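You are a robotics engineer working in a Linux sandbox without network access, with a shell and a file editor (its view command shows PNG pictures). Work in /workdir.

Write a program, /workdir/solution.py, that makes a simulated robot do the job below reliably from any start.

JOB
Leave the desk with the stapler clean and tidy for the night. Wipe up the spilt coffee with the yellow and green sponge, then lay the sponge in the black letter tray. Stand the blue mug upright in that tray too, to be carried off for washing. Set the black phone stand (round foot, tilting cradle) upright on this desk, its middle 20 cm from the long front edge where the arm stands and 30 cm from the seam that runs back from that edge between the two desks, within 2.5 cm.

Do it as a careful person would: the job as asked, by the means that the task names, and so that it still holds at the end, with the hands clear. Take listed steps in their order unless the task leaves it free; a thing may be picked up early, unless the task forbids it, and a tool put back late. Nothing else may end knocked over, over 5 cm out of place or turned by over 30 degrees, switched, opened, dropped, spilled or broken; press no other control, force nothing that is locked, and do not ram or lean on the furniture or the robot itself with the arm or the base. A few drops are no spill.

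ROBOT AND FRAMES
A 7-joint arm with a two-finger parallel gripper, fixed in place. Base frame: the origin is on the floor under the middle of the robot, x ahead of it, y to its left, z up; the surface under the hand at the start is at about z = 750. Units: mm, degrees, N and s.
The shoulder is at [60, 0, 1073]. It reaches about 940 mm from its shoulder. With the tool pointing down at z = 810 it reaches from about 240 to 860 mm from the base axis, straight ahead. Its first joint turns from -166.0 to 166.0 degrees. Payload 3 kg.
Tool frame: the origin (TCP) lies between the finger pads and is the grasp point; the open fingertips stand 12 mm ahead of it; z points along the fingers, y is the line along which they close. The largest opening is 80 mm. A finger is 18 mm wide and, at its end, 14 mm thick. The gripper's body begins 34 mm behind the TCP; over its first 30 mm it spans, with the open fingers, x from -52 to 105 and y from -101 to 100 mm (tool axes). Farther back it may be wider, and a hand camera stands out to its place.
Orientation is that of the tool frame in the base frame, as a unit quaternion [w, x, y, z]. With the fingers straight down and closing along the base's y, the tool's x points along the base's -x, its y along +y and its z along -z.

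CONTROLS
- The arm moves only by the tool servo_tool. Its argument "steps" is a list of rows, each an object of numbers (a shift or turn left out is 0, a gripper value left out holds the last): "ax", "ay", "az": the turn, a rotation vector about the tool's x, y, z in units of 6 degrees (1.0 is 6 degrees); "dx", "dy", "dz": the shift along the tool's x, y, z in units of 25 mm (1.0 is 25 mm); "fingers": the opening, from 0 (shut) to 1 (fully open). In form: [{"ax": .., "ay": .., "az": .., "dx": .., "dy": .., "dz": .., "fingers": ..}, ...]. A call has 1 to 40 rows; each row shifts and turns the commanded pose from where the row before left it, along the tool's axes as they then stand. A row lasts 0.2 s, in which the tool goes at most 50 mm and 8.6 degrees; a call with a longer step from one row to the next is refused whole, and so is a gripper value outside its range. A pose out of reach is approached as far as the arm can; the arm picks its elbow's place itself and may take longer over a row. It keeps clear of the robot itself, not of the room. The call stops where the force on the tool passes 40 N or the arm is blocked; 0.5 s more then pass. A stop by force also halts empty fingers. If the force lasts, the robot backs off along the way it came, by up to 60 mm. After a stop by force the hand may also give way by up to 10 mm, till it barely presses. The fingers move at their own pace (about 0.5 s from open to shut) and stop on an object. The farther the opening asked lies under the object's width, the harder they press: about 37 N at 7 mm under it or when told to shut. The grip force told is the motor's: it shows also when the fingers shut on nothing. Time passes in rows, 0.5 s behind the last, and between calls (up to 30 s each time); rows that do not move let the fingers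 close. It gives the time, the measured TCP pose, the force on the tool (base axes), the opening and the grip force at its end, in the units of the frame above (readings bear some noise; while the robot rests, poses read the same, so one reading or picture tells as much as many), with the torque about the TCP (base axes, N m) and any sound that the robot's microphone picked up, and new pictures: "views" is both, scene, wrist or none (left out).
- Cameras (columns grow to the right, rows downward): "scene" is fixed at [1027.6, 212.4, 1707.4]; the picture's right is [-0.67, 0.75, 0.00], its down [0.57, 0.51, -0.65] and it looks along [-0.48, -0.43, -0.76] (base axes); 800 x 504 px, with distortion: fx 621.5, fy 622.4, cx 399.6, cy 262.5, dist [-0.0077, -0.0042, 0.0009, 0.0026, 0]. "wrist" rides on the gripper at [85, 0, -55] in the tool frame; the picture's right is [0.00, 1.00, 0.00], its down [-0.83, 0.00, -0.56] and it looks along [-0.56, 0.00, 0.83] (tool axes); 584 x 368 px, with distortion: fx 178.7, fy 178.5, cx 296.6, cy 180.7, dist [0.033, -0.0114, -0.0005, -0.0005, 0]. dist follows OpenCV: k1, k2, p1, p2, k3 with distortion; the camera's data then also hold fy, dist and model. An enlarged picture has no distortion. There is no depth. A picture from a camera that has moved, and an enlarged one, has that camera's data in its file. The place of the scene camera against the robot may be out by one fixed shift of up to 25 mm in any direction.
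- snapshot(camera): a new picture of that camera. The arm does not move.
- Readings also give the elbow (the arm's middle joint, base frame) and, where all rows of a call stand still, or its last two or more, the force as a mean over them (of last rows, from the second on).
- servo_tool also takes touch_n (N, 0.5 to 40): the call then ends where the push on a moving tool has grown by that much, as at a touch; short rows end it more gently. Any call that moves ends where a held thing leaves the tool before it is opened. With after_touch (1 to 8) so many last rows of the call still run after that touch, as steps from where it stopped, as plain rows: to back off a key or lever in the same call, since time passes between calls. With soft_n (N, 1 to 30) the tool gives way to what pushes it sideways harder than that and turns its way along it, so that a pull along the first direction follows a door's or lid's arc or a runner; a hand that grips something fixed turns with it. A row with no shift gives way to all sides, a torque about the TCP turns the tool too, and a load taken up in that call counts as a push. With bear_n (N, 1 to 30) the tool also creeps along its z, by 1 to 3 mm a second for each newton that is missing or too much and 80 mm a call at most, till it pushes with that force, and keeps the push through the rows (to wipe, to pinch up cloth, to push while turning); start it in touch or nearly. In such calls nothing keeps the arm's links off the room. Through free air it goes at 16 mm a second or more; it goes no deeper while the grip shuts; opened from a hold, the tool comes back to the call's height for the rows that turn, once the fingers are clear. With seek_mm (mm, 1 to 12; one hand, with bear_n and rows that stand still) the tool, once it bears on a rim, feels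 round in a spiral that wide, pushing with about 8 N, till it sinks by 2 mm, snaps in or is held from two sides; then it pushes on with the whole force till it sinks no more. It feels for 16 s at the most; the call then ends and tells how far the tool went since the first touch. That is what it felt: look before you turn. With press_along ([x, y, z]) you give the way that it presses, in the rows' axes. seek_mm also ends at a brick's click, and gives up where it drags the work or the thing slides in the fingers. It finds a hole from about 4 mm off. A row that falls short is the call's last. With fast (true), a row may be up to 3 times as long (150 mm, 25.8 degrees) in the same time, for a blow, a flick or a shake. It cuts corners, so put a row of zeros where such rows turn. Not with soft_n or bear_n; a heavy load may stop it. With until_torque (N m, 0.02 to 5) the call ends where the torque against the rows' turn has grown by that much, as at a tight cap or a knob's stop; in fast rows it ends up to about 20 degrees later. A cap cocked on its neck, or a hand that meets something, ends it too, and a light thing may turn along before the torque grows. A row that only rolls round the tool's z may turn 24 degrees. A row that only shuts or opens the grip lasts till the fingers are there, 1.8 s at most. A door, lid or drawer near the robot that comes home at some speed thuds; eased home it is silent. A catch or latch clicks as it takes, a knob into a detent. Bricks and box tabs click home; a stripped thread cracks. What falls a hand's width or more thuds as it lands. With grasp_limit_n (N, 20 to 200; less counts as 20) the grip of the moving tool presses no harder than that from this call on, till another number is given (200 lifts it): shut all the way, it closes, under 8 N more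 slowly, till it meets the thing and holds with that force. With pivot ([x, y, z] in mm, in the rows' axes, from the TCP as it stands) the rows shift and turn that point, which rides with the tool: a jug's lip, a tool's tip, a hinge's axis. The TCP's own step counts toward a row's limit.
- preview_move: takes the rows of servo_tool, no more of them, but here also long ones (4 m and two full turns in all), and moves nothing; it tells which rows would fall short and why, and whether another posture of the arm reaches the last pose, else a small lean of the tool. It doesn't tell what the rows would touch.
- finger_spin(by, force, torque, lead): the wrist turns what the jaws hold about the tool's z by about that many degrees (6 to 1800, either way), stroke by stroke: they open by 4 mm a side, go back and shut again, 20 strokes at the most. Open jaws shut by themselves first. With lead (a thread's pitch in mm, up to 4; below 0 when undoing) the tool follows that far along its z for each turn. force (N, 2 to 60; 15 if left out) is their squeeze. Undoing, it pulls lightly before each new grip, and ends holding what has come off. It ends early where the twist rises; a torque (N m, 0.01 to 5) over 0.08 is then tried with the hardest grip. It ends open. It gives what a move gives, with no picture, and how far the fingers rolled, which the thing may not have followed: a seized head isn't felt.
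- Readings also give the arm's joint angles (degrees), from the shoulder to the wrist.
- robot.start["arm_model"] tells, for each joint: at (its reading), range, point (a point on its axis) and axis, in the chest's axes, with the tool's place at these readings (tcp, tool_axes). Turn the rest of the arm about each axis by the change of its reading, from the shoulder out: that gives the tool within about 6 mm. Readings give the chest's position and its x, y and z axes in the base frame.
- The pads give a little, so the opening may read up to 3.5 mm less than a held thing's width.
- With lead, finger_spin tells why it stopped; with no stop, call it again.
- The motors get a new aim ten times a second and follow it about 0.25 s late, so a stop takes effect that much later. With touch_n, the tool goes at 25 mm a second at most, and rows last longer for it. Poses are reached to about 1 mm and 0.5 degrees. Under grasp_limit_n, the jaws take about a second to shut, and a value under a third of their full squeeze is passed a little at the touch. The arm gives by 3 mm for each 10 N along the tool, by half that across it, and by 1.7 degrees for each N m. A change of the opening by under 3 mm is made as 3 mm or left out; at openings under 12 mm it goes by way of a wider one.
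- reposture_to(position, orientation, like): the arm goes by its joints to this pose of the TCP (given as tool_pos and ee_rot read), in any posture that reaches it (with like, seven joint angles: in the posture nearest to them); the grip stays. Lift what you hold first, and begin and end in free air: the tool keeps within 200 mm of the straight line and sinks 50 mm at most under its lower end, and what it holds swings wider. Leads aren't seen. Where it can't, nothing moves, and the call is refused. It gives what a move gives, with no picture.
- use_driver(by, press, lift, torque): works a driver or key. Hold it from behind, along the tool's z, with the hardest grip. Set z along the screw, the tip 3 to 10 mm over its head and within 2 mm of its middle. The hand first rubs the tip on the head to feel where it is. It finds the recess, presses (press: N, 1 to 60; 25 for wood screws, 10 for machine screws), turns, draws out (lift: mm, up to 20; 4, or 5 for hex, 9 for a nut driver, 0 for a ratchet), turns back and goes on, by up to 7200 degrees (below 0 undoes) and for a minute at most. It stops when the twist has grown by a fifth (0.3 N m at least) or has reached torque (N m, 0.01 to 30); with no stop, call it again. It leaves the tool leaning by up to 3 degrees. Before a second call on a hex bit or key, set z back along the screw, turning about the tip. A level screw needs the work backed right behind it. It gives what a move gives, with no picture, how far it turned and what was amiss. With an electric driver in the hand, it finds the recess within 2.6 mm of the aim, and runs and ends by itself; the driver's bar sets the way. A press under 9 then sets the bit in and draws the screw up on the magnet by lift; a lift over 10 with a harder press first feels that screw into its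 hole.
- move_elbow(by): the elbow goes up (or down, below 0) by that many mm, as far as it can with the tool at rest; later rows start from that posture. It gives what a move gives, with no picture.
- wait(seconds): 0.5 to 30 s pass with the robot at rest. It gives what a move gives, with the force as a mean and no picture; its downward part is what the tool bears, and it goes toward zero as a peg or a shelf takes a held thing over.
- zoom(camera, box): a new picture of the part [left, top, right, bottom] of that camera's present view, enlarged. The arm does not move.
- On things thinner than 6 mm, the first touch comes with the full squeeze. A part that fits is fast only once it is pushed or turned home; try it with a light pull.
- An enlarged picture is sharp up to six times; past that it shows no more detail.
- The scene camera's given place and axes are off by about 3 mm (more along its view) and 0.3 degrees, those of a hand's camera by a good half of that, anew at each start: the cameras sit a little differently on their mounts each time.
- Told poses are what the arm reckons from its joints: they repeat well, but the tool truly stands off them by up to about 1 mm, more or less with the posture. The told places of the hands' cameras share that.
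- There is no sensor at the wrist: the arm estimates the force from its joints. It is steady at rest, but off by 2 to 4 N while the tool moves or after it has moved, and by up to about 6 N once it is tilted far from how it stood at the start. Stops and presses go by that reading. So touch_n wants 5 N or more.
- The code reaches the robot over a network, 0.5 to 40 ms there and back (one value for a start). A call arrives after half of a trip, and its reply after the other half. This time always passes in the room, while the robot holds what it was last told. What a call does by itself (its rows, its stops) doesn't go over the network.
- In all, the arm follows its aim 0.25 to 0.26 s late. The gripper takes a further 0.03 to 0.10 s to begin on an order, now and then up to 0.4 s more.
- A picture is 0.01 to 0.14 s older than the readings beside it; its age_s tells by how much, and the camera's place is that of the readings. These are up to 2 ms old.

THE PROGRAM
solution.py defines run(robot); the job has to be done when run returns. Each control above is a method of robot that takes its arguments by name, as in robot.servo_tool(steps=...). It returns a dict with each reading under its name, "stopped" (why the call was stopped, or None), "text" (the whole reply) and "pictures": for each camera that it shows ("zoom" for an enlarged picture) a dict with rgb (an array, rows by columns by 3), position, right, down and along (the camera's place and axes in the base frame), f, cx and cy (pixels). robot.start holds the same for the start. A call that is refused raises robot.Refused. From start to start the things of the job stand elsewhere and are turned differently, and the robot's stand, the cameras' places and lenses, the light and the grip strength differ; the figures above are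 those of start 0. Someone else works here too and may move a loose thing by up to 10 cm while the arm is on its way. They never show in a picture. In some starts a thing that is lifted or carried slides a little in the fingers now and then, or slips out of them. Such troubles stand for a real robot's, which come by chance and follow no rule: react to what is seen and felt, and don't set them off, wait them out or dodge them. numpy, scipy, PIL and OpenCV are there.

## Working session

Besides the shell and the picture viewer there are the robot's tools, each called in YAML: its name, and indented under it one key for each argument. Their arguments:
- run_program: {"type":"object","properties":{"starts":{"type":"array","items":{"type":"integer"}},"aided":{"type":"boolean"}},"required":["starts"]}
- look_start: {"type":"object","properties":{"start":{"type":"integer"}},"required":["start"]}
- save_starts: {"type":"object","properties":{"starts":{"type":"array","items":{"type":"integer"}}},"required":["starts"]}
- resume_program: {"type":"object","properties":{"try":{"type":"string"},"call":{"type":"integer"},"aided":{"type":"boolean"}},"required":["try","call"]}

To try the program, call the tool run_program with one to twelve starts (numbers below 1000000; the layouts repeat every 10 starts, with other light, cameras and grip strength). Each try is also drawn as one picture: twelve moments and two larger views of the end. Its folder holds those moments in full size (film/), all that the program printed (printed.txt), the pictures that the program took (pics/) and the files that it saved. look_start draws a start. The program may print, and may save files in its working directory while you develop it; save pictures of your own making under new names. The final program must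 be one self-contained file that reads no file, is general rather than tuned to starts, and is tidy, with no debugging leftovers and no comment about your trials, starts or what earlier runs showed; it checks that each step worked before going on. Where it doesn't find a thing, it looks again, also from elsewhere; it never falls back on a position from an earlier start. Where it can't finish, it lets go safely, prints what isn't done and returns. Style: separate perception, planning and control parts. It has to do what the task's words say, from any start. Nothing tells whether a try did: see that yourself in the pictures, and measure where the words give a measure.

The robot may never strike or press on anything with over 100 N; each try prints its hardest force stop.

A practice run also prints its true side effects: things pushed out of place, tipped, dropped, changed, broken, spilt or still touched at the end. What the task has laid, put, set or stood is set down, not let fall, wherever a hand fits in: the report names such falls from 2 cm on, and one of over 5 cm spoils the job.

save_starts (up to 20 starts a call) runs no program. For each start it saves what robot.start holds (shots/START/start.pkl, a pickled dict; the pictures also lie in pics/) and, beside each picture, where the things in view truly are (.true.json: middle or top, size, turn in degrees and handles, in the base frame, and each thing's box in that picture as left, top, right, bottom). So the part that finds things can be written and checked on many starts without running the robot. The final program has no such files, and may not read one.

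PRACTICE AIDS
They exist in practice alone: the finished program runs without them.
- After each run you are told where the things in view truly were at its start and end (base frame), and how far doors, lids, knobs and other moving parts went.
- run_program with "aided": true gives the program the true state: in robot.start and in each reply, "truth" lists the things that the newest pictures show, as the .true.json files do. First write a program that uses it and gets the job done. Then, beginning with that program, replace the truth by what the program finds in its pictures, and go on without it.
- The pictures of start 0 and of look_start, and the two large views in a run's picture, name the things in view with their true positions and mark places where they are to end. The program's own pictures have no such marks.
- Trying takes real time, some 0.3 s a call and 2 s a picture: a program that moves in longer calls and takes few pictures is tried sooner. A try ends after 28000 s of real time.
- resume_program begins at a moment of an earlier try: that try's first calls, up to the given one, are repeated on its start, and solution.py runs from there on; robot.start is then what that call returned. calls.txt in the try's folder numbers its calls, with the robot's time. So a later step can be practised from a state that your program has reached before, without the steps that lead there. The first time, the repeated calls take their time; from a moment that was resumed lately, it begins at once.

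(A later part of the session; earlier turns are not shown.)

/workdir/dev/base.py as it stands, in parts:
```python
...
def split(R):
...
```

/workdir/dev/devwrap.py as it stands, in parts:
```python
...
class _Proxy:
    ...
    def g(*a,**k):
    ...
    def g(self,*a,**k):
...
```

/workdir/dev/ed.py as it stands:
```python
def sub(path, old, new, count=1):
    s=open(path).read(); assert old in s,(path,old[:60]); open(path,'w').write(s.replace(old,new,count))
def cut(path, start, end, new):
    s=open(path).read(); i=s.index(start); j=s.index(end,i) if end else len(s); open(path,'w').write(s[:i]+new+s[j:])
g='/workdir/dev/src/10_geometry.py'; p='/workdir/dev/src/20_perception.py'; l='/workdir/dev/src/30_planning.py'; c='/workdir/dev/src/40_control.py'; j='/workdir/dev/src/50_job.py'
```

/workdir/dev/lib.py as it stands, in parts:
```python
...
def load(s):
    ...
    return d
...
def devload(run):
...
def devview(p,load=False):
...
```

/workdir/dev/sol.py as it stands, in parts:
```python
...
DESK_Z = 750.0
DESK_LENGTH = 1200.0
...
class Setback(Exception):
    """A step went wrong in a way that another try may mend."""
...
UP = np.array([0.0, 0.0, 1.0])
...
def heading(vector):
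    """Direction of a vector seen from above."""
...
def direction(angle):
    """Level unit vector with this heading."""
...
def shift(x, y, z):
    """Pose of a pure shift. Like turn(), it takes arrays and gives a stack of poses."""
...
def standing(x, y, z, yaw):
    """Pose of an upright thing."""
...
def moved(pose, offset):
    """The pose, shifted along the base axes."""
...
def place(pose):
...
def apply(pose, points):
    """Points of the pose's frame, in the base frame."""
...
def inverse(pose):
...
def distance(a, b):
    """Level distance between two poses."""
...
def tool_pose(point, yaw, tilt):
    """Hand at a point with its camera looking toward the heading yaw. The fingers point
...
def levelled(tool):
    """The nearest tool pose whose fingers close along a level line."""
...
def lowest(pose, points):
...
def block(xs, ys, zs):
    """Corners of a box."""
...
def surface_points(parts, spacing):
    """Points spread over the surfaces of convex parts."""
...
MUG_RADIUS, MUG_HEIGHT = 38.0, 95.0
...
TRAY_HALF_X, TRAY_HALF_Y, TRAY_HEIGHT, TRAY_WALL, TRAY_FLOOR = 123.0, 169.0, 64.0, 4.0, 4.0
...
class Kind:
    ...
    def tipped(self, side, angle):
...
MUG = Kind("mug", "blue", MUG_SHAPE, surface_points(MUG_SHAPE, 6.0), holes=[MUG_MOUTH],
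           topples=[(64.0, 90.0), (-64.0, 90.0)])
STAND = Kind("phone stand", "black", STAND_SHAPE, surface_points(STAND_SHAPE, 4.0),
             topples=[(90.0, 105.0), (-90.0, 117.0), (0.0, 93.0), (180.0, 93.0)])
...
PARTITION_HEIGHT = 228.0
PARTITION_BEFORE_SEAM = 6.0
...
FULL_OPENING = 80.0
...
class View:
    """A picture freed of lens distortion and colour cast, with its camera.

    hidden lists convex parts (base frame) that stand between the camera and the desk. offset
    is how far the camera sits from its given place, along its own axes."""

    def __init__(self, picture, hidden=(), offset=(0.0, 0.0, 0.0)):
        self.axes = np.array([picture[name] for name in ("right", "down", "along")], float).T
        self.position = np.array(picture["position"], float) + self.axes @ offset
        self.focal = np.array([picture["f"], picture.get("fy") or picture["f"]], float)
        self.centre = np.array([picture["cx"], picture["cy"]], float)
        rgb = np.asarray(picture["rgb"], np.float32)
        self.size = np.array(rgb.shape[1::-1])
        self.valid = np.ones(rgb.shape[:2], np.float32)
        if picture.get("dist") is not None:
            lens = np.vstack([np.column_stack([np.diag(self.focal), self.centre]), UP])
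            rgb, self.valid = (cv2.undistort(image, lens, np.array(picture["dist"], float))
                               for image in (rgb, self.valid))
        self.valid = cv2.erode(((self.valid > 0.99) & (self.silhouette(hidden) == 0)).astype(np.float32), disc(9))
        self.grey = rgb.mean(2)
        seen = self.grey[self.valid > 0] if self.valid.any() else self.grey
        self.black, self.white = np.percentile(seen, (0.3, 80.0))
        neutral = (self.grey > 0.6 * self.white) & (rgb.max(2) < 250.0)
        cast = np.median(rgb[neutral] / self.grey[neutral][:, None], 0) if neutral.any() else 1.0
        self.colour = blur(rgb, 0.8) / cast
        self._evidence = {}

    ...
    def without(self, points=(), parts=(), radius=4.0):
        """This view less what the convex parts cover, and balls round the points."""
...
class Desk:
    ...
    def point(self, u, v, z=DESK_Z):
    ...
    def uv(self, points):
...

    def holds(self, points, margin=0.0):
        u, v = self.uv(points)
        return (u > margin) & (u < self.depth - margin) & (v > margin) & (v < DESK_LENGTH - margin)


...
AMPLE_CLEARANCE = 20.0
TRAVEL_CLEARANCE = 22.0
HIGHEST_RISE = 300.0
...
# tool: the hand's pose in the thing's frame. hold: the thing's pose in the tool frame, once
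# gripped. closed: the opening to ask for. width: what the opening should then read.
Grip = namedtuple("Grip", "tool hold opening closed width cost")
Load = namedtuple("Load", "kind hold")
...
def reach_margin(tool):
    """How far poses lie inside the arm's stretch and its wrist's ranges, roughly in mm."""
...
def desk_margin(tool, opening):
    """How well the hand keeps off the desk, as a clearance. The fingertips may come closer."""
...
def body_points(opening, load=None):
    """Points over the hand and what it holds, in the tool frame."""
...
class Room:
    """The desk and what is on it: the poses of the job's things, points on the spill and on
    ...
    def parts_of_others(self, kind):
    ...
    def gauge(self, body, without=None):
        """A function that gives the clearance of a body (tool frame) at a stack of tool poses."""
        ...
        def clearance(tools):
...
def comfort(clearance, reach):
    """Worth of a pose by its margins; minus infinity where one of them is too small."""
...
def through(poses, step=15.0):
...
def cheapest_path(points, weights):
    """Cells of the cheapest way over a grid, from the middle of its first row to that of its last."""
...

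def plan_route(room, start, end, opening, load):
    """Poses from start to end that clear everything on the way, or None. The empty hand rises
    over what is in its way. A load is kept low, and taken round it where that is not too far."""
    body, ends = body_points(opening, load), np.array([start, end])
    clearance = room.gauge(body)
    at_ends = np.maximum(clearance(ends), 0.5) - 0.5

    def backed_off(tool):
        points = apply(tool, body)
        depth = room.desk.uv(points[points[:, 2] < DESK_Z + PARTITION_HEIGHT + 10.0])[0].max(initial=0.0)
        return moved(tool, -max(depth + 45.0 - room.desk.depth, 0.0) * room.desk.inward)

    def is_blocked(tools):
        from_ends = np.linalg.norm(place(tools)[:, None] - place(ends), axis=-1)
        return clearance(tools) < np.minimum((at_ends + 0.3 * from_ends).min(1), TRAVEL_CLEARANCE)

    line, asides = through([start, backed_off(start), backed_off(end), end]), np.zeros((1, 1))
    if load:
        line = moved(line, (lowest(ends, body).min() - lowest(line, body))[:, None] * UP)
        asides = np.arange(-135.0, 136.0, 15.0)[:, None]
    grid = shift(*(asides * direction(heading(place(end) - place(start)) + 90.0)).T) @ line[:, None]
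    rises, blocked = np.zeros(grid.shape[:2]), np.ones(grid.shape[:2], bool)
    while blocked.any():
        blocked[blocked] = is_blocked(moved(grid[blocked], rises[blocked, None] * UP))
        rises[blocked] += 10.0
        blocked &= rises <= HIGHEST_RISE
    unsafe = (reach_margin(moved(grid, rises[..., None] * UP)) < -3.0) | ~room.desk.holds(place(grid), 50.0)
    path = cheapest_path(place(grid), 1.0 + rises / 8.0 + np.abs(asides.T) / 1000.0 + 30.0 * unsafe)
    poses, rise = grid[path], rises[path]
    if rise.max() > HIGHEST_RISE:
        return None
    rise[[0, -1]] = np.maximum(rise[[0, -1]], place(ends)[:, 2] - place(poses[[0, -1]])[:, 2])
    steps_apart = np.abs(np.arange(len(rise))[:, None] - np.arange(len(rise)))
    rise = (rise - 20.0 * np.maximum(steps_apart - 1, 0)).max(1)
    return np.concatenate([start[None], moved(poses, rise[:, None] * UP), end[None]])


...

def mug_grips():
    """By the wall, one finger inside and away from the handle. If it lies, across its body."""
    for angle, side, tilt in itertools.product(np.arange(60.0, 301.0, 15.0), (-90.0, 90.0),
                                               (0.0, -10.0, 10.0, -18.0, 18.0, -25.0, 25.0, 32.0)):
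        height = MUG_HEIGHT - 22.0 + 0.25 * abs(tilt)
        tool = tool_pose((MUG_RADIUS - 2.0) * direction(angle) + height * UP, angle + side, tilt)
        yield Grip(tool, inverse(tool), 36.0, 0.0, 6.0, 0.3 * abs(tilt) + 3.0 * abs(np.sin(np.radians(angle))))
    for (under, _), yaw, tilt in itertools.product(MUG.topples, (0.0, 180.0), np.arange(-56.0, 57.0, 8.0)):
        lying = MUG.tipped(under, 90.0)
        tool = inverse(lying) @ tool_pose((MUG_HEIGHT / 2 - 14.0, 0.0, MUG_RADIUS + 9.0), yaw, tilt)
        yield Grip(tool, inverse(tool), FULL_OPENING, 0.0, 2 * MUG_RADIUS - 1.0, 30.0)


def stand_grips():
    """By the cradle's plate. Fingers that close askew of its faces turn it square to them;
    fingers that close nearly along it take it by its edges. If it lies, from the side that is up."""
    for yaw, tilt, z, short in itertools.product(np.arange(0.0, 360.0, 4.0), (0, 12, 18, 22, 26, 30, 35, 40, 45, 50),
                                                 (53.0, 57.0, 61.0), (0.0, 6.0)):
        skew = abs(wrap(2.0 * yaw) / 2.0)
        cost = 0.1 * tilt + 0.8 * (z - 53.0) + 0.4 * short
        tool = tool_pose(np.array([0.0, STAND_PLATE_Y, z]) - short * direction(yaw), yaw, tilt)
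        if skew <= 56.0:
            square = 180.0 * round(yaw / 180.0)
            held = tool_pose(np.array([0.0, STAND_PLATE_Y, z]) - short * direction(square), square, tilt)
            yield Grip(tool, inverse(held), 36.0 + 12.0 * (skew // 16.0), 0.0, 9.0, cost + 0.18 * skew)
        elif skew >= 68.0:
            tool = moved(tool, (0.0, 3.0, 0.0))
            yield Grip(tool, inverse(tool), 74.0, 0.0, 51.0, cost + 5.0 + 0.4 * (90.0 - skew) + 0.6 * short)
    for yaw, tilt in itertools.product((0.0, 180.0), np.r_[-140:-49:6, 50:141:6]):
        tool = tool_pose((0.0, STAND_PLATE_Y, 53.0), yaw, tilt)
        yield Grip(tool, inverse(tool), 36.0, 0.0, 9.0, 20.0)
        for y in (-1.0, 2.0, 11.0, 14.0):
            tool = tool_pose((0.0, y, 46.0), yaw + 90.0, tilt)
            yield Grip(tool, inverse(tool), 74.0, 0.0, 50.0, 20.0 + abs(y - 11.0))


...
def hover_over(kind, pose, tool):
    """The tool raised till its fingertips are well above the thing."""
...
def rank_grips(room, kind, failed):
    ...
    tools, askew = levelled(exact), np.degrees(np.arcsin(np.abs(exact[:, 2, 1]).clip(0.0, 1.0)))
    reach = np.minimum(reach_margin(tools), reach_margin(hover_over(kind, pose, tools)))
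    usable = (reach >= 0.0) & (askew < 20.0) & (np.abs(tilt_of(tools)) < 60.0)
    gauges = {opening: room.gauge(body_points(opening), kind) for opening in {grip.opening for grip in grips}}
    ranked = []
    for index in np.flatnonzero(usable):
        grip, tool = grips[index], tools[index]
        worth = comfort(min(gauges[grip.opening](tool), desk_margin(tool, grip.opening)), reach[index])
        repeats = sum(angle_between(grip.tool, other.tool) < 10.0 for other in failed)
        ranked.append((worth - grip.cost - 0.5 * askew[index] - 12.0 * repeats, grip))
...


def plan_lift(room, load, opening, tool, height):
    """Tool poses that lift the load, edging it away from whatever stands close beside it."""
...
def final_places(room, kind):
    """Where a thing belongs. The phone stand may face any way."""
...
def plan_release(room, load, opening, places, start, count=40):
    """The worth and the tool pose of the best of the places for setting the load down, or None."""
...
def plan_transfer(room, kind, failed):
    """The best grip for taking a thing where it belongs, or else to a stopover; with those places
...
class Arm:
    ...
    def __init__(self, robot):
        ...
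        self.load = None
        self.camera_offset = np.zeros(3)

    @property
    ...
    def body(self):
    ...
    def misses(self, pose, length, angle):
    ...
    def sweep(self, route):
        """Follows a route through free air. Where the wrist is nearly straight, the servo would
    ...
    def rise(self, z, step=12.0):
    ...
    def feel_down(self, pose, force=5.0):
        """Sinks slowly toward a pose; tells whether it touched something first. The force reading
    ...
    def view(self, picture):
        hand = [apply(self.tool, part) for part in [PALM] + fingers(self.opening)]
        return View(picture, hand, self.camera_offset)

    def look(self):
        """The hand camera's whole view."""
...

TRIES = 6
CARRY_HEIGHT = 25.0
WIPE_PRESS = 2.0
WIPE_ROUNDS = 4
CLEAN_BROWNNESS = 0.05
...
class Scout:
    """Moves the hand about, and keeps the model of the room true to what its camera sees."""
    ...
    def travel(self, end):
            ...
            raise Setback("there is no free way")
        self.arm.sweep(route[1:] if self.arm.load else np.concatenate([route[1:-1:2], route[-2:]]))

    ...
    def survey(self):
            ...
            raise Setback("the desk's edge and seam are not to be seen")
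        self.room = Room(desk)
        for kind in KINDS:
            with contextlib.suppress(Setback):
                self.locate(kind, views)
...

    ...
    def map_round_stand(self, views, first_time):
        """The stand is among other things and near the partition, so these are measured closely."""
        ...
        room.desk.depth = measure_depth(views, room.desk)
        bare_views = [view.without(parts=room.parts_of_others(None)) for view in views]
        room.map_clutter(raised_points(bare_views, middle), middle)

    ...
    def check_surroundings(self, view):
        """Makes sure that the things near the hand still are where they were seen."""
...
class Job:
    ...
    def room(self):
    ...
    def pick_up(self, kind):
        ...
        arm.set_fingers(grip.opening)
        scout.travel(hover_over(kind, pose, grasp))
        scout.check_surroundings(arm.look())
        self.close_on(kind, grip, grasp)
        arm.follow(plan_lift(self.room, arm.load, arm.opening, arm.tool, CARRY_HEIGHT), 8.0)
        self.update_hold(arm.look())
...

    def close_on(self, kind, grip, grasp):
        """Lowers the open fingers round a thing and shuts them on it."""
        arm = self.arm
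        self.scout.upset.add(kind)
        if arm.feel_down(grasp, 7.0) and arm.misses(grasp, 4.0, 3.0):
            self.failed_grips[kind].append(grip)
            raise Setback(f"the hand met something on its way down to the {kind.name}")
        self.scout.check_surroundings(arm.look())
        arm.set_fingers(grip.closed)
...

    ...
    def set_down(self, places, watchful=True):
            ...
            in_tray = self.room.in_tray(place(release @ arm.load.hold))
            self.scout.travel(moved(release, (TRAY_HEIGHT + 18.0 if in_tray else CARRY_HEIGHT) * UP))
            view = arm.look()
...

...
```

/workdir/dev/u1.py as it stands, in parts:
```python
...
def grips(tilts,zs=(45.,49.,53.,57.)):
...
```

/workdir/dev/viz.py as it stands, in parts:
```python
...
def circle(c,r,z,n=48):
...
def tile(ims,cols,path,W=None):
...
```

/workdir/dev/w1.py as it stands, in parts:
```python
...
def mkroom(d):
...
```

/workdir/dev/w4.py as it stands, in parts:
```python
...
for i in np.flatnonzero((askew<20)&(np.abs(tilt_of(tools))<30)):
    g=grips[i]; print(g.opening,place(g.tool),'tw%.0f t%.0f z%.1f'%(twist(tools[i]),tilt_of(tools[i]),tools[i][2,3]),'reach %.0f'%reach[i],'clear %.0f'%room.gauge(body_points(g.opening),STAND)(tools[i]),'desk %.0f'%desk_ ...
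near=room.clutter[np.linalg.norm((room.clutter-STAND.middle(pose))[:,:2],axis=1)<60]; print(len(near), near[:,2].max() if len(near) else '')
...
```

```bash
cd /workdir/dev; cp -r src src_v3; python - <<'EOF'
from ed import *
# white floor
sub(p,'''    hidden lists convex parts (base frame) that stand between the camera and the desk. offset
    is how far the camera sits from its given place, along its own axes."""

    def __init__(self, picture, hidden=(), offset=(0.0, 0.0, 0.0)):''','''    hidden lists convex parts (base frame) that stand between the camera and the desk. offset
    is how far the camera sits from its given place, along its own axes. least_white is the
    desk's brightness for pictures that show little of it."""

    def __init__(self, picture, hidden=(), offset=(0.0, 0.0, 0.0), least_white=1.0):''')
sub(p,"self.black, self.white = np.percentile(seen, (0.3, 80.0))","self.black, self.white = np.maximum(np.percentile(seen, (0.3, 80.0)), (0.0, least_white))")
sub(c,"        self.camera_offset = np.zeros(3)\n","        self.camera_offset, self.least_white = np.zeros(3), 1.0\n")
sub(c,"View(picture, hand, self.camera_offset)","View(picture, hand, self.camera_offset, self.least_white)")
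sub(j,'''        self.room = Room(desk)
''','''        self.room = Room(desk)
        self.arm.least_white = 0.75 * np.median([view.white for view in views])
''')
sub(j,"TRIES = 6","TRIES = 8")
sub(j,"CARRY_HEIGHT = 25.0\n","CARRY_HEIGHT = 25.0\nHEIGHT_IN_TRAY = 48.0\n")
sub(j,"(TRAY_HEIGHT + 18.0 if in_tray else CARRY_HEIGHT)","(HEIGHT_IN_TRAY if in_tray else CARRY_HEIGHT)")
sub(j,"self.arm.sweep(route[1:] if self.arm.load else np.concatenate([route[1:-1:2], route[-2:]]))","self.arm.sweep(route[1:])")
sub(l,'''    return np.concatenate([start[None], moved(poses, rise[:, None] * UP), end[None]])
''','''    poses = thinned(moved(poses, rise[:, None] * UP), rise > (20.0 if load else -1.0))
    return np.concatenate([start[None], poses, end[None]])
''')
sub(l,'''def plan_route(room''','''def thinned(poses, brisk):
    """The poses less every second one where the way runs straight and is to be gone briskly."""
    bends = np.linalg.norm(np.diff(place(poses)[:, :2], 2, axis=0), axis=1)
    return np.delete(poses, 1 + 2 * np.flatnonzero((brisk[1:-1] & (bends < 4.0))[::2]), 0)


def plan_route(room''')
sub(l,'''over what is in its way. A load is kept low, and taken round it where that is not too far."""''','''over what is in its way. A load is taken round it where that is not too far, and else is
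    kept high no longer than need be."""''')
# lying mug
sub(l,'''# gripped. closed: the opening to ask for. width: what the opening should then read.
Grip = namedtuple("Grip", "tool hold opening closed width cost")''','''# gripped. closed: the opening to ask for. width: what the opening should then read. depth: how
# far the hand has to come in along the thing's own axis.
Grip = namedtuple("Grip", "tool hold opening closed width cost depth", defaults=[0.0])''')
cut(l,'def mug_grips():','def stand_grips','''def mug_grips():
    """By the wall, one finger inside and away from the handle. If it lies, also across its body."""
    for angle, side, tilt in itertools.product(np.arange(60.0, 301.0, 15.0), (-90.0, 90.0),
                                               (0.0, -10.0, 10.0, -18.0, 18.0, -25.0, 25.0, -32.0, 32.0)):
        height = MUG_HEIGHT - 22.0 + 0.25 * abs(tilt)
        tool = tool_pose((MUG_RADIUS - 2.0) * direction(angle) + height * UP, angle + side, tilt)
        cost = 0.3 * abs(tilt) + 3.0 * abs(np.sin(np.radians(angle)))
        yield Grip(tool, inverse(tool), 36.0, 0.0, 6.0, cost, depth=40.0)
    for (under, _), yaw in itertools.product(MUG.topples, (0.0, 180.0)):
        tool = inverse(MUG.tipped(under, 90.0)) @ tool_pose((0.0, 0.0, MUG_RADIUS + 9.0), yaw, 0.0)
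        yield Grip(tool, inverse(tool), FULL_OPENING, 0.0, 2 * MUG_RADIUS - 1.0, 30.0)


''')
sub(l,'''    reach = np.minimum(reach_margin(tools), reach_margin(hover_over(kind, pose, tools)))
    usable''','''    entries = moved(tools, np.outer([grip.depth for grip in grips], pose[:3, 2]))
    reach = np.minimum(reach_margin(tools), reach_margin(hover_over(kind, pose, entries)))
    usable''')
sub(l,'''        grip, tool = grips[index], tools[index]
        worth = comfort(min(gauges[grip.opening](tool), desk_margin(tool, grip.opening)), reach[index])
''','''        grip = grips[index]
        way_in = np.array([entries[index], tools[index]]) if grip.depth else tools[index]
        worth = comfort(np.minimum(gauges[grip.opening](way_in), desk_margin(way_in, grip.opening)).min(), reach[index])
''')
sub(j,'''        scout.travel(hover_over(kind, pose, grasp))
        scout.check_surroundings(arm.look())
        self.close_on(kind, grip, grasp)
''','''        entry = moved(grasp, grip.depth * pose[:3, 2])
        scout.travel(hover_over(kind, pose, entry))
        scout.check_surroundings(arm.look())
        self.close_on(kind, grip, entry, grasp)
''')
sub(j,'''    def close_on(self, kind, grip, grasp):
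        """Lowers the open fingers round a thing and shuts them on it."""
        arm = self.arm
        self.scout.upset.add(kind)
        if arm.feel_down(grasp, 7.0) and arm.misses(grasp, 4.0, 3.0):
            self.failed_grips[kind].append(grip)
            raise Setback(f"the hand met something on its way down to the {kind.name}")
''','''    def close_on(self, kind, grip, entry, grasp):
        """Brings the open fingers round a thing and shuts them on it."""
        arm = self.arm
        self.scout.upset.add(kind)
        for pose in (entry, grasp) if distance(entry, grasp) > 3.0 else (grasp,):
            if arm.feel_down(pose, 7.0) and arm.misses(pose, 4.0, 3.0):
                self.failed_grips[kind].append(grip)
                raise Setback(f"the hand met something on its way to the {kind.name}")
''')
EOF
cat > w8.py <<'EOF'
from w1 import *
import sol
# routes of the stand out of its corner
for run in sorted(glob.glob('/workdir/runs/021_start*')+glob.glob('/workdir/runs/022_start13[89]')):
    d=devload(run); room=mkroom(d); room.clutter=np.empty((0,3)); room.things.pop(STAND)
    log=[l for l in open(run+'/log.txt') if 'fit_resting phone' in l and float(l.split(' m0')[1][:3])>0.8]
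    first=int(log[0][1:4]); views=[devview(d['by'][c]) for c in range(first-8,first+1) if c in d['by'] and d['by'][c]['cam']=='zoom'][-4:]
    w=log[0].split('(')[1].split(); pose=standing(float(w[0]),float(w[1]),750.,float(w[3][1:]))
    sc=Scout(None); sc.room=room; room.things[STAND]=pose; sc.map_round_stand(views,True)
    grip,places,final=plan_transfer(room,STAND,[])
    pickle.dump((vars(room.desk),{k.name:v for k,v in room.things.items()},room.clutter,tuple(grip)),open('corner%s.pkl'%run[-1],'wb')); print(run,place(pose),grip[2:])
EOF
python w8.py
```

```text
/workdir/runs/021_start120 [ 863.1 -156.4  750. ] (np.float64(36.0), 0.0, 9.0, np.float64(5.0), 0.0)
/workdir/runs/021_start121 [259.2 861.8 750. ] (np.float64(60.0), 0.0, 9.0, np.float64(18.060000000000002), 0.0)
/workdir/runs/021_start122 [ 808.6 -201.3  750. ] (np.float64(36.0), 0.0, 9.0, np.float64(5.16), 0.0)
/workdir/runs/021_start123 [249.5 819.3 750. ] (np.float64(60.0), 0.0, 9.0, np.float64(11.16), 0.0)
/workdir/runs/021_start124 [ 764.2 -212.   750. ] (np.float64(36.0), 0.0, 9.0, np.float64(8.06), 0.0)
/workdir/runs/021_start125 [323.7 828.3 750. ] (74.0, 0.0, 51.0, np.float64(21.200000000000003), 0.0)
/workdir/runs/021_start126 [209.8 865.  750. ] (74.0, 0.0, 51.0, np.float64(15.8), 0.0)
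/workdir/runs/021_start127 [289.1 803.7 750. ] (74.0, 0.0, 51.0, np.float64(12.5), 0.0)
/workdir/runs/022_start138 [ 766.8 -238.6  750. ] (np.float64(72.0), 0.0, 9.0, np.float64(11.64), 0.0)
/workdir/runs/022_start139 [ 753. -239.  750.] (74.0, 0.0, 51.0, np.float64(12.5), 0.0)
```

```bash
cd /workdir/dev; cat > w9.py <<'EOF'
from w1 import *
import sol
ims=[]
for n in range(10):
    D,things,clutter,grip=pickle.load(open('corner%d.pkl'%n,'rb')); grip=Grip(*grip)
    room=mkroom(dict(desk=D,things=things,spill=np.empty((0,3)),clutter=clutter))
    pose=room.things.pop(STAND); T=levelled(pose@grip.tool); ld=Load(STAND,grip.hold)
    S=plan_lift(room,ld,grip.width,T,25.)[-1]
    E=moved(plan_release(room,ld,grip.width+30,final_places(room,STAND),S)[1],25*UP)
    t=time.time(); r=plan_route(room,S,E,grip.width,ld); t=time.time()-t
    body=body_points(grip.width,ld); low=lowest(r,body)-750; g=room.gauge(body)(r); gl=room.gauge(apply(ld.hold,STAND.points))(r)
    print(n,'%.1fs'%t,len(r),'low',low[:10].round().astype(int).tolist(),'gap',g[:10].round().astype(int).tolist(),'load',gl[:4].round().astype(int).tolist(),'reach %.0f'%reach_margin(r).min())
    im=np.full((330,380,3),255,np.uint8)
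    px=lambda P:np.array([room.desk.uv(P)[1]-200,620-room.desk.uv(P)[0]]).T.astype(int)
    for P,q in zip(clutter,px(clutter)): cv2.circle(im,tuple(map(int,q)),1,(0,int(np.clip(255-(P[2]-750)*4,0,255)),0),-1) if P[2]>770 else None
    for q in px(apply(pose,STAND.points)): cv2.circle(im,tuple(map(int,q)),0,(90,90,90),-1)
    for q,z in zip(px(place(r@ld.hold)),low): cv2.circle(im,tuple(map(int,q)),3,(0,0,255) if z>36 else (255,0,0),-1)
    cv2.line(im,(0,14),(380,14),(0,0,0)); cv2.putText(im,str(n),(5,40),0,0.8,(0,0,0),2); ims.append(im)
viz.tile(ims,5,'t.png',W=380)
EOF
python w9.py
```

```text
0 2.1s 31 low [25, 75, 75, 65, 45, 25, 25, 25, 25, 25] gap [12, 20, 25, 31, 23, 40, 23, 40, 40, 23] load [12, 20, 25, 31] reach 31
1 2.8s 31 low [25, 25, 45, 55, 55, 55, 45, 25, 25, 25] gap [5, 5, 17, 18, 26, 40, 25, 40, 22, 26] load [5, 5, 17, 18] reach 25
2 1.9s 30 low [25, 25, 25, 25, 25, 25, 25, 25, 25, 25] gap [16, 16, 26, 23, 22, 27, 22, 40, 25, 30] load [16, 16, 26, 23] reach 26
3 2.6s 31 low [25, 25, 25, 25, 35, 35, 35, 35, 25, 25] gap [3, 3, 10, 16, 19, 25, 30, 40, 40, 40] load [3, 3, 10, 16] reach 32
4 1.7s 30 low [25, 75, 75, 75, 55, 35, 25, 25, 25, 25] gap [19, 19, 28, 35, 30, 24, 28, 23, 23, 26] load [19, 19, 28, 35] reach 25
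5 2.4s 30 low [25, 75, 75, 75, 55, 75, 85, 85, 85, 55] gap [0, 4, 18, 20, 22, 29, 30, 28, 24, 40] load [0, 4, 18, 20] reach 31
6 2.9s 32 low [25, 45, 65, 65, 65, 65, 65, 75, 65, 55] gap [3, 3, 19, 22, 24, 40, 25, 27, 27, 28] load [3, 3, 19, 22] reach 18
7 2.6s 29 low [25, 75, 75, 75, 65, 65, 75, 75, 75, 75] gap [17, 21, 25, 25, 29, 23, 24, 23, 23, 40] load [17, 24, 25, 27] reach 15
8 1.9s 32 low [25, 75, 75, 75, 75, 55, 35, 25, 25, 25] gap [14, 14, 23, 27, 34, 23, 29, 25, 23, 40] load [14, 14, 23, 27] reach 30
9 1.7s 31 low [25, 65, 65, 65, 45, 25, 25, 25, 25, 25] gap [20, 21, 22, 30, 40, 40, 25, 40, 40, 40] load [20, 23, 22, 30] reach 25
```

View /workdir/dev/t.png

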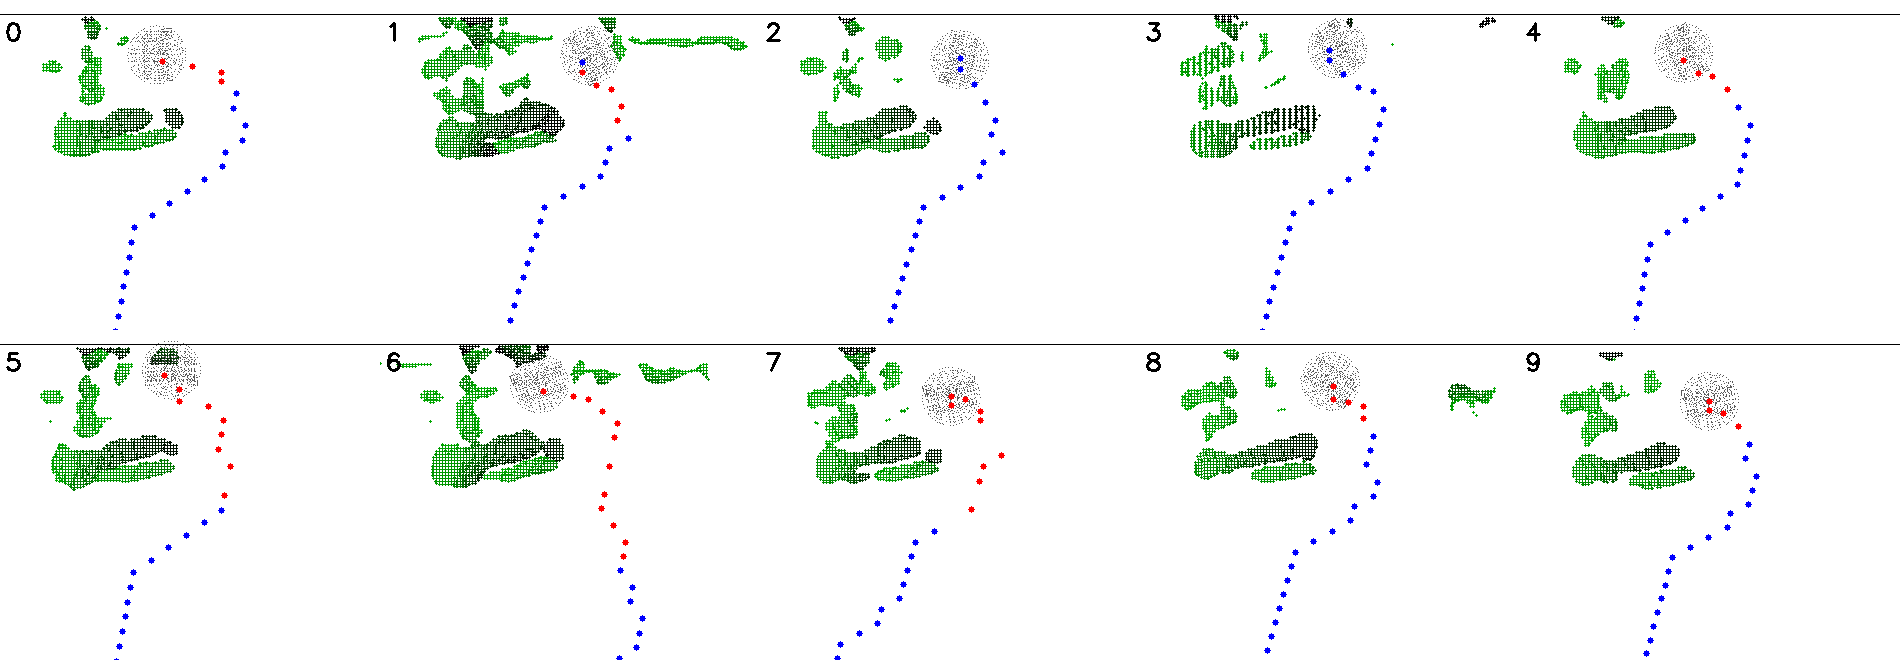

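```bash
cd /workdir/dev; python - <<'EOF'
from ed import *
sub(l,"at_ends = np.maximum(clearance(ends), 0.5) - 0.5","at_ends = np.clip(clearance(ends) - 2.0, 0.0, 9.0)")
sub(l,"(at_ends + 0.3 * from_ends).min(1)","(at_ends + (0.12 if load else 0.3) * from_ends).min(1)")
EOF
sed -i 's/pose=room.things.pop(STAND);/room.things.pop(MUG); room.things.pop(SPONGE); pose=room.things.pop(STAND);/' w9.py; python w9.py
```

```text
0 1.6s 32 low [25, 25, 25, 25, 25, 25, 25, 25, 25, 25] gap [12, 12, 16, 17, 21, 23, 18, 23, 40, 40] load [12, 12, 16, 17] reach 31
1 1.9s 30 low [25, 25, 35, 35, 35, 25, 25, 25, 25, 25] gap [5, 5, 11, 9, 18, 11, 22, 22, 26, 17] load [5, 5, 11, 9] reach 25
2 1.4s 30 low [25, 25, 25, 25, 25, 25, 25, 25, 25, 25] gap [16, 16, 26, 23, 22, 27, 22, 21, 25, 30] load [16, 16, 26, 23] reach 26
3 2.4s 30 low [25, 25, 25, 25, 25, 25, 25, 25, 25, 25] gap [3, 3, 10, 10, 9, 9, 17, 17, 19, 22] load [3, 3, 10, 10] reach 32
4 1.2s 30 low [25, 25, 25, 25, 25, 25, 25, 25, 25, 25] gap [19, 19, 16, 19, 28, 26, 30, 25, 24, 26] load [19, 19, 16, 19] reach 28
5 1.5s 30 low [25, 25, 25, 25, 25, 25, 25, 25, 25, 25] gap [1, 1, 3, 13, 7, 10, 22, 21, 21, 23] load [1, 1, 3, 14] reach 29
6 2.0s 32 low [25, 35, 45, 55, 55, 55, 45, 25, 25, 25] gap [3, 3, 10, 7, 13, 18, 24, 25, 16, 20] load [3, 3, 10, 7] reach 18
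7 1.4s 31 low [25, 25, 25, 25, 25, 25, 25, 25, 25, 25] gap [17, 17, 16, 13, 20, 18, 22, 21, 24, 40] load [17, 17, 16, 13] reach 31
8 1.5s 31 low [25, 25, 25, 25, 25, 25, 25, 25, 25, 25] gap [14, 14, 12, 19, 23, 29, 25, 23, 40, 40] load [14, 14, 12, 19] reach 30
9 1.2s 30 low [25, 25, 25, 25, 25, 25, 25, 25, 25, 25] gap [20, 20, 19, 24, 21, 25, 19, 40, 40, 24] load [20, 20, 19, 24] reach 25
```

View /workdir/dev/t.png

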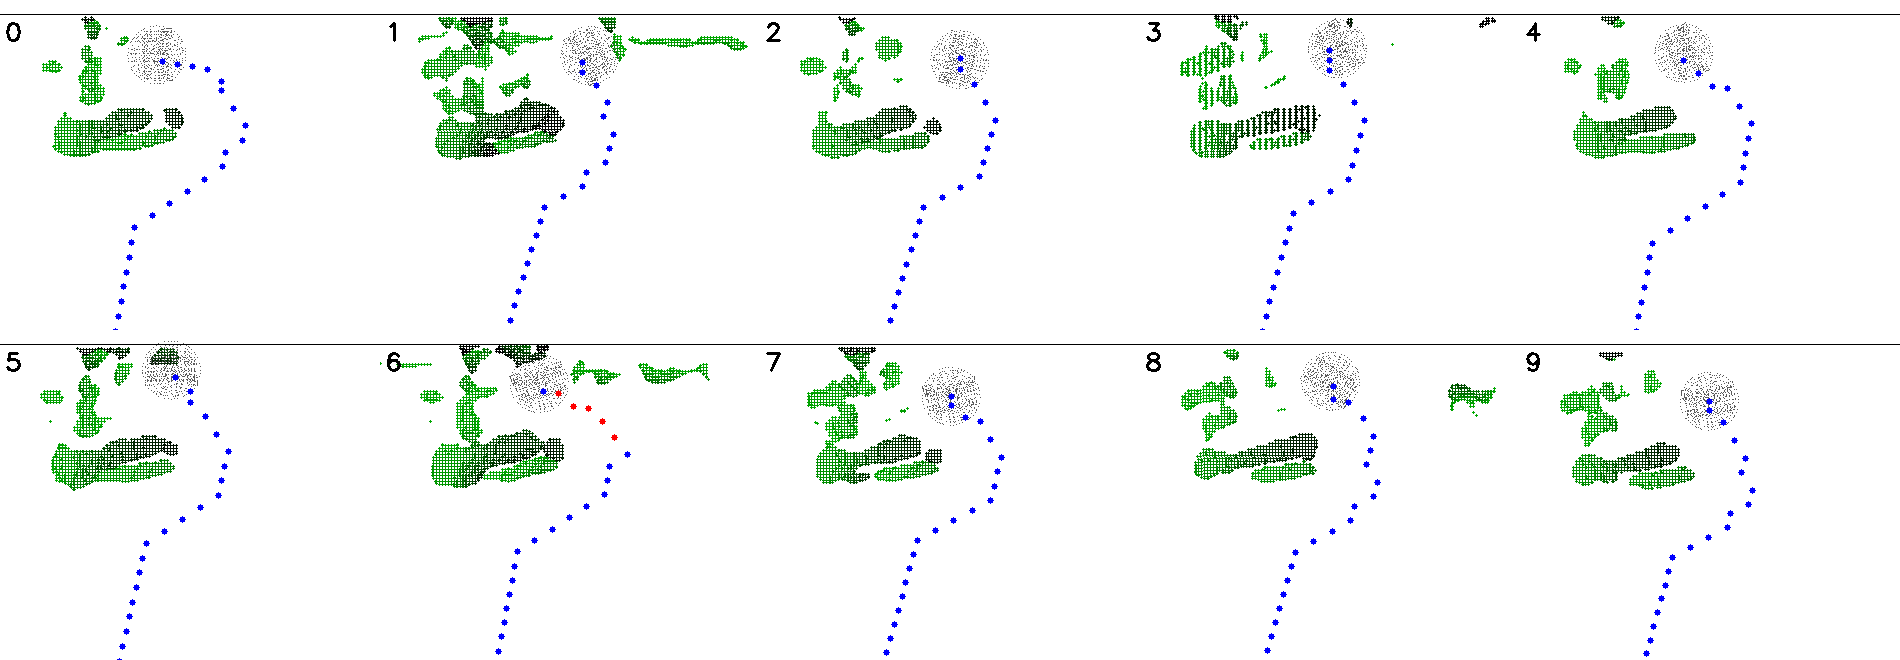

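```bash
cd /workdir/dev; python - <<'EOF'
from ed import *
sub(j,'''        bare_views = [view.without(parts=room.parts_of_others(None)) for view in views]
''','''        seam = room.desk.point(*block((room.desk.depth - 2.0, room.desk.depth + 2.0), (0.0, DESK_LENGTH), (DESK_Z,)).T)
        bare_views = [view.without(parts=room.parts_of_others(None) + [seam]) for view in views]
''')
s=open('w9.py').read()
s=s.replace("    print(n,","    st=standing(*room.desk.point(486,324),room.desk.yaw-90+10); tr=cKDTree(apply(st,surface_points([block((-58.5,58.5),(-16,16),(0,56))],2.))); print('   true',[int(tr.query(apply(x,apply(ld.hold,STAND.points)))[0].min()) for x in r[:9]],[int(tr.query(apply(x,body_points(grip.width)))[0].min()) for x in r[:9]])\n    print(n,")
s=s.replace("    cv2.line(im","    for q in px(tr.data[::5]): cv2.circle(im,tuple(map(int,q)),0,(255,0,255),-1)\n    cv2.line(im")
open('w9.py','w').write(s)
EOF
python w8.py >/dev/null; python w9.py
```

```text
   true [18, 18, 13, 13, 17, 19, 28, 22, 31] [35, 35, 32, 30, 32, 34, 44, 40, 49]
0 1.5s 32 low [25, 25, 25, 25, 25, 25, 25, 25, 25, 25] gap [15, 15, 15, 14, 19, 21, 28, 21, 40, 40] load [15, 15, 15, 14] reach 31
   true [18, 18, 8, 9, 15, 23, 20, 7, 14] [29, 29, 27, 17, 20, 27, 23, 18, 26]
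1 1.9s 29 low [25, 25, 25, 25, 25, 25, 25, 25, 25, 25] gap [4, 4, 11, 9, 14, 25, 26, 15, 20, 18] load [4, 4, 11, 9] reach 25
   true [25, 25, 14, 14, 17, 25, 18, 15, 16] [27, 27, 35, 24, 20, 27, 21, 20, 23]
2 1.3s 30 low [25, 25, 25, 25, 25, 25, 25, 25, 25, 25] gap [16, 16, 26, 23, 22, 27, 22, 21, 25, 30] load [16, 16, 26, 23] reach 26
   true [29, 29, 16, 12, 14, 7, 14, 11, 1] [32, 32, 33, 27, 32, 26, 34, 31, 25]
3 2.2s 29 low [25, 25, 25, 25, 25, 25, 25, 25, 25, 25] gap [1, 1, 9, 16, 16, 10, 24, 25, 14, 20] load [1, 1, 9, 16] reach 33
   true [20, 20, 6, 0, 6, 11, 20, 15, 14] [30, 30, 25, 14, 23, 31, 39, 35, 34]
4 1.2s 30 low [25, 25, 25, 25, 25, 25, 25, 25, 25, 25] gap [15, 15, 16, 19, 28, 26, 30, 25, 24, 26] load [15, 15, 16, 19] reach 28
   true [32, 33, 13, 7, 0, 8, 15, 9, 4] [23, 58, 61, 44, 19, 17, 15, 14, 17]
5 1.5s 31 low [25, 65, 65, 45, 25, 25, 25, 25, 25, 25] gap [1, 6, 13, 11, 7, 15, 13, 14, 13, 28] load [1, 6, 13, 11] reach 27
   true [19, 19, 5, 5, 10, 16, 23, 18, 14] [23, 29, 46, 45, 41, 33, 15, 12, 11]
6 1.9s 32 low [25, 35, 45, 45, 45, 45, 25, 25, 25, 25] gap [3, 3, 7, 6, 11, 16, 14, 12, 15, 18] load [3, 3, 7, 6] reach 16
   true [15, 15, 7, 5, 15, 22, 29, 24, 22] [26, 26, 33, 27, 22, 15, 20, 16, 20]
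7 1.4s 31 low [25, 25, 25, 25, 25, 25, 25, 25, 25, 25] gap [17, 17, 16, 13, 20, 18, 22, 21, 24, 40] load [17, 17, 16, 13] reach 31
   true [23, 23, 11, 17, 19, 25, 19, 13, 25] [30, 30, 33, 30, 23, 28, 22, 17, 28]
8 1.5s 31 low [25, 25, 25, 25, 25, 25, 25, 25, 25, 25] gap [14, 14, 12, 19, 23, 29, 25, 23, 40, 40] load [14, 14, 12, 19] reach 30
   true [10, 10, 2, 1, 6, 13, 9, 23, 27] [29, 29, 36, 23, 10, 10, 10, 21, 29]
9 1.2s 30 low [25, 25, 25, 25, 25, 25, 25, 25, 25, 25] gap [20, 20, 19, 24, 21, 25, 19, 40, 40, 24] load [20, 20, 19, 24] reach 25
```

View /workdir/dev/t.png

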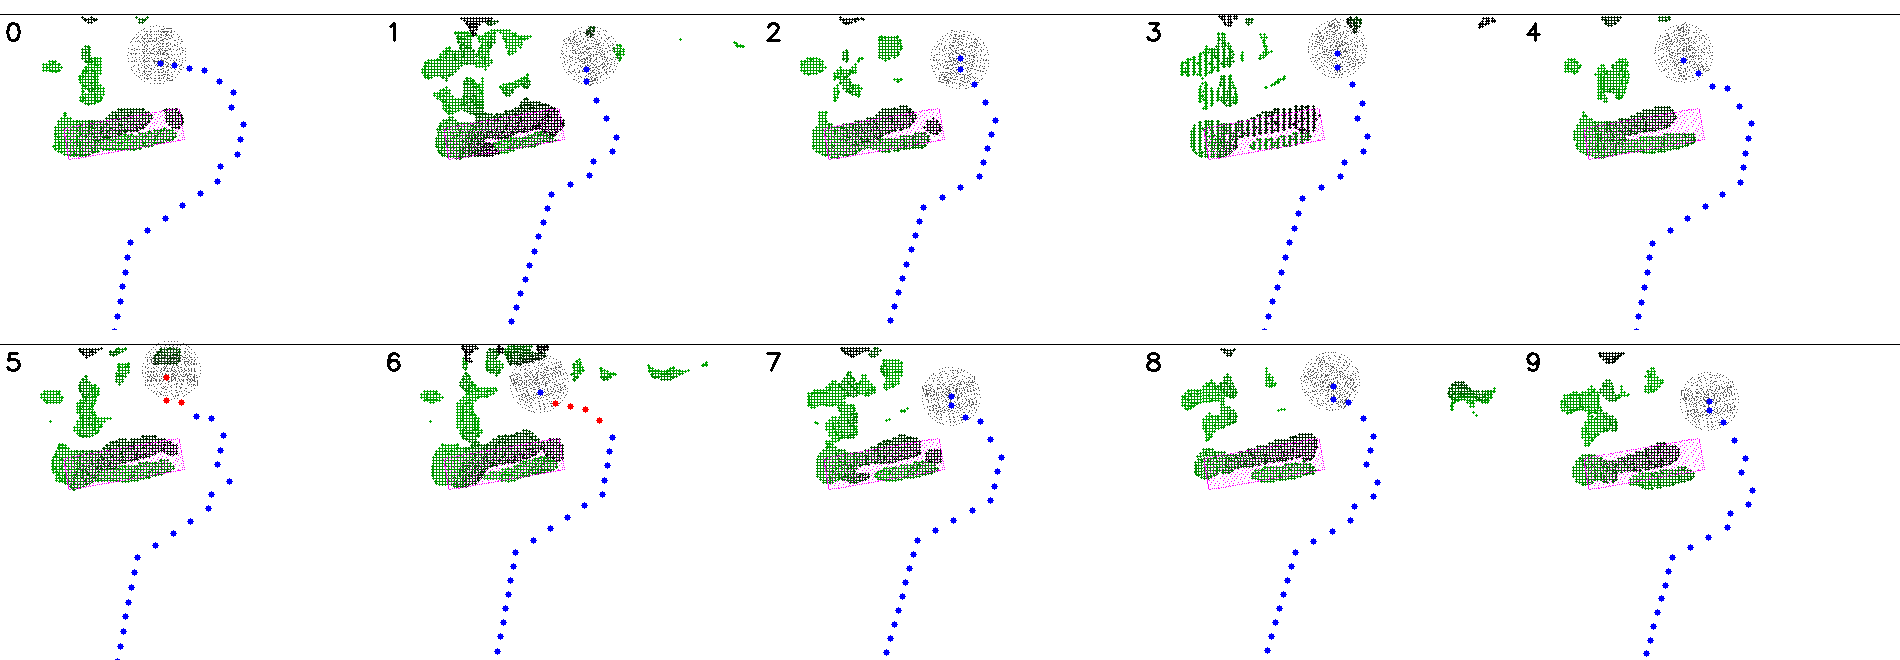

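```bash
cd /workdir/dev; python - <<'EOF'
from ed import *
sub(j,'''        seam = room.desk.point(*block((room.desk.depth - 2.0, room.desk.depth + 2.0), (0.0, DESK_LENGTH), (DESK_Z,)).T)
        bare_views = [view.without(parts=room.parts_of_others(None) + [seam]) for view in views]
''','''        bare_views = [view.without(parts=room.parts_of_others(None) + [room.desk.partition()]) for view in views]
''')
sub(p,'''    def holds(self, points''','''    def partition(self):
        """The corners of the partition, which stands over the rear seam."""
        us = self.depth + PARTITION_BEFORE_SEAM * np.array([-1.0, 1.0])
        return self.point(*block(us, (0.0, DESK_LENGTH), (DESK_Z, DESK_Z + PARTITION_HEIGHT)).T)

    def holds(self, points''')
cut(l,'''    def is_blocked(tools):''','''    poses, rise = grid[path]''','''    line, asides = through([start, backed_off(start), backed_off(end), end]), np.zeros((1, 1))
    if load:
        line = moved(line, (lowest(ends, body).min() - lowest(line, body))[:, None] * UP)
        asides = np.arange(-150.0, 151.0, 15.0)[:, None]
    grid = shift(*(asides * direction(heading(place(end) - place(start)) + 90.0)).T) @ line[:, None]
    from_ends = distance(grid[:, :, None], ends) if load else np.linalg.norm(place(grid)[:, :, None] - place(ends), axis=-1)
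    needed = np.minimum((at_ends + 0.15 * from_ends).min(-1), TRAVEL_CLEARANCE)
    rises, gaps = np.zeros(needed.shape), clearance(grid)
    while (blocked := (gaps < needed) & (rises <= HIGHEST_RISE)).any():
        rises[blocked] += 10.0
        gaps[blocked] = clearance(moved(grid[blocked], rises[blocked, None] * UP))
    unsafe = (reach_margin(moved(grid, rises[..., None] * UP)) < -3.0) | ~room.desk.holds(place(grid), 50.0)
    tightness = np.maximum(1.5 * AMPLE_CLEARANCE - gaps, 0.0)
    path = cheapest_path(place(grid), 1.0 + rises / 8.0 + tightness / 4.0 + np.abs(asides.T) / 1000.0 + 30.0 * unsafe)
''')
sub(l,"distance(grid[:, :, None], ends) if load else np.linalg.norm(place(grid)[:, :, None] - place(ends), axis=-1)","np.linalg.norm(place(grid)[:, :, None] - place(ends), axis=-1)")
sub(l,"(at_ends + 0.15 * from_ends)","(at_ends + (0.15 if load else 0.4) * from_ends)")
EOF
python w8.py >/dev/null; python w9.py
```

```text
   true [27, 27, 22, 20, 23, 29, 31, 39, 34] [32, 32, 36, 38, 39, 44, 44, 44, 45]
0 1.7s 33 low [25, 25, 25, 25, 25, 25, 25, 25, 25, 25] gap [12, 12, 16, 18, 20, 23, 38, 40, 40, 29] load [12, 12, 16, 18] reach 31
   true [21, 21, 13, 15, 19, 26, 34, 32, 32] [25, 25, 37, 36, 33, 32, 39, 38, 41]
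1 2.0s 30 low [25, 25, 35, 35, 35, 25, 25, 25, 25, 25] gap [6, 6, 14, 12, 18, 25, 40, 40, 40, 40] load [6, 6, 14, 12] reach 22
   true [25, 25, 21, 25, 31, 38, 32, 30, 31] [27, 27, 34, 30, 33, 41, 35, 33, 34]
2 1.5s 30 low [25, 25, 25, 25, 25, 25, 25, 25, 25, 25] gap [16, 16, 31, 40, 40, 40, 40, 40, 40, 40] load [16, 16, 31, 40] reach 26
   true [28, 28, 19, 27, 32, 39, 32, 26, 24] [32, 32, 35, 41, 41, 44, 50, 46, 43]
3 1.7s 30 low [25, 25, 25, 25, 25, 25, 25, 25, 25, 25] gap [12, 12, 22, 33, 40, 40, 40, 40, 40, 40] load [12, 12, 22, 33] reach 33
   true [20, 20, 16, 16, 12, 18, 25, 34, 30] [30, 30, 33, 32, 28, 36, 44, 53, 49]
4 1.3s 31 low [25, 25, 25, 25, 25, 25, 25, 25, 25, 25] gap [19, 19, 21, 24, 37, 40, 40, 40, 40, 40] load [19, 19, 21, 24] reach 28
   true [31, 31, 18, 20, 26, 34, 40, 52, 46] [29, 29, 31, 27, 25, 26, 27, 38, 33]
5 1.8s 33 low [25, 25, 25, 25, 25, 25, 25, 25, 25, 25] gap [7, 7, 20, 22, 24, 27, 40, 40, 40, 40] load [7, 7, 20, 22] reach 31
   true [19, 19, 14, 13, 16, 18, 26, 40, 49] [24, 40, 42, 45, 49, 43, 39, 32, 39]
6 1.9s 34 low [25, 45, 45, 45, 45, 45, 45, 25, 25, 25] gap [9, 11, 15, 14, 15, 18, 25, 40, 40, 40] load [9, 11, 15, 14] reach 19
   true [15, 15, 7, 18, 25, 30, 41, 49, 43] [26, 26, 33, 36, 36, 30, 33, 39, 32]
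7 1.7s 33 low [25, 25, 25, 25, 25, 25, 25, 25, 25, 25] gap [17, 17, 16, 25, 29, 40, 40, 40, 40, 40] load [17, 17, 16, 28] reach 31
   true [23, 23, 27, 25, 32, 39, 33, 27, 25] [30, 30, 37, 32, 34, 41, 35, 31, 28]
8 1.7s 31 low [25, 25, 25, 25, 25, 25, 25, 25, 25, 25] gap [14, 14, 18, 28, 40, 40, 40, 40, 40, 40] load [14, 14, 18, 28] reach 30
   true [10, 10, 2, 6, 12, 19, 27, 22, 23] [29, 29, 36, 31, 19, 13, 18, 16, 21]
9 1.5s 31 low [25, 25, 25, 25, 25, 25, 25, 25, 25, 25] gap [20, 20, 19, 29, 40, 40, 40, 40, 40, 40] load [20, 20, 19, 29] reach 25
```

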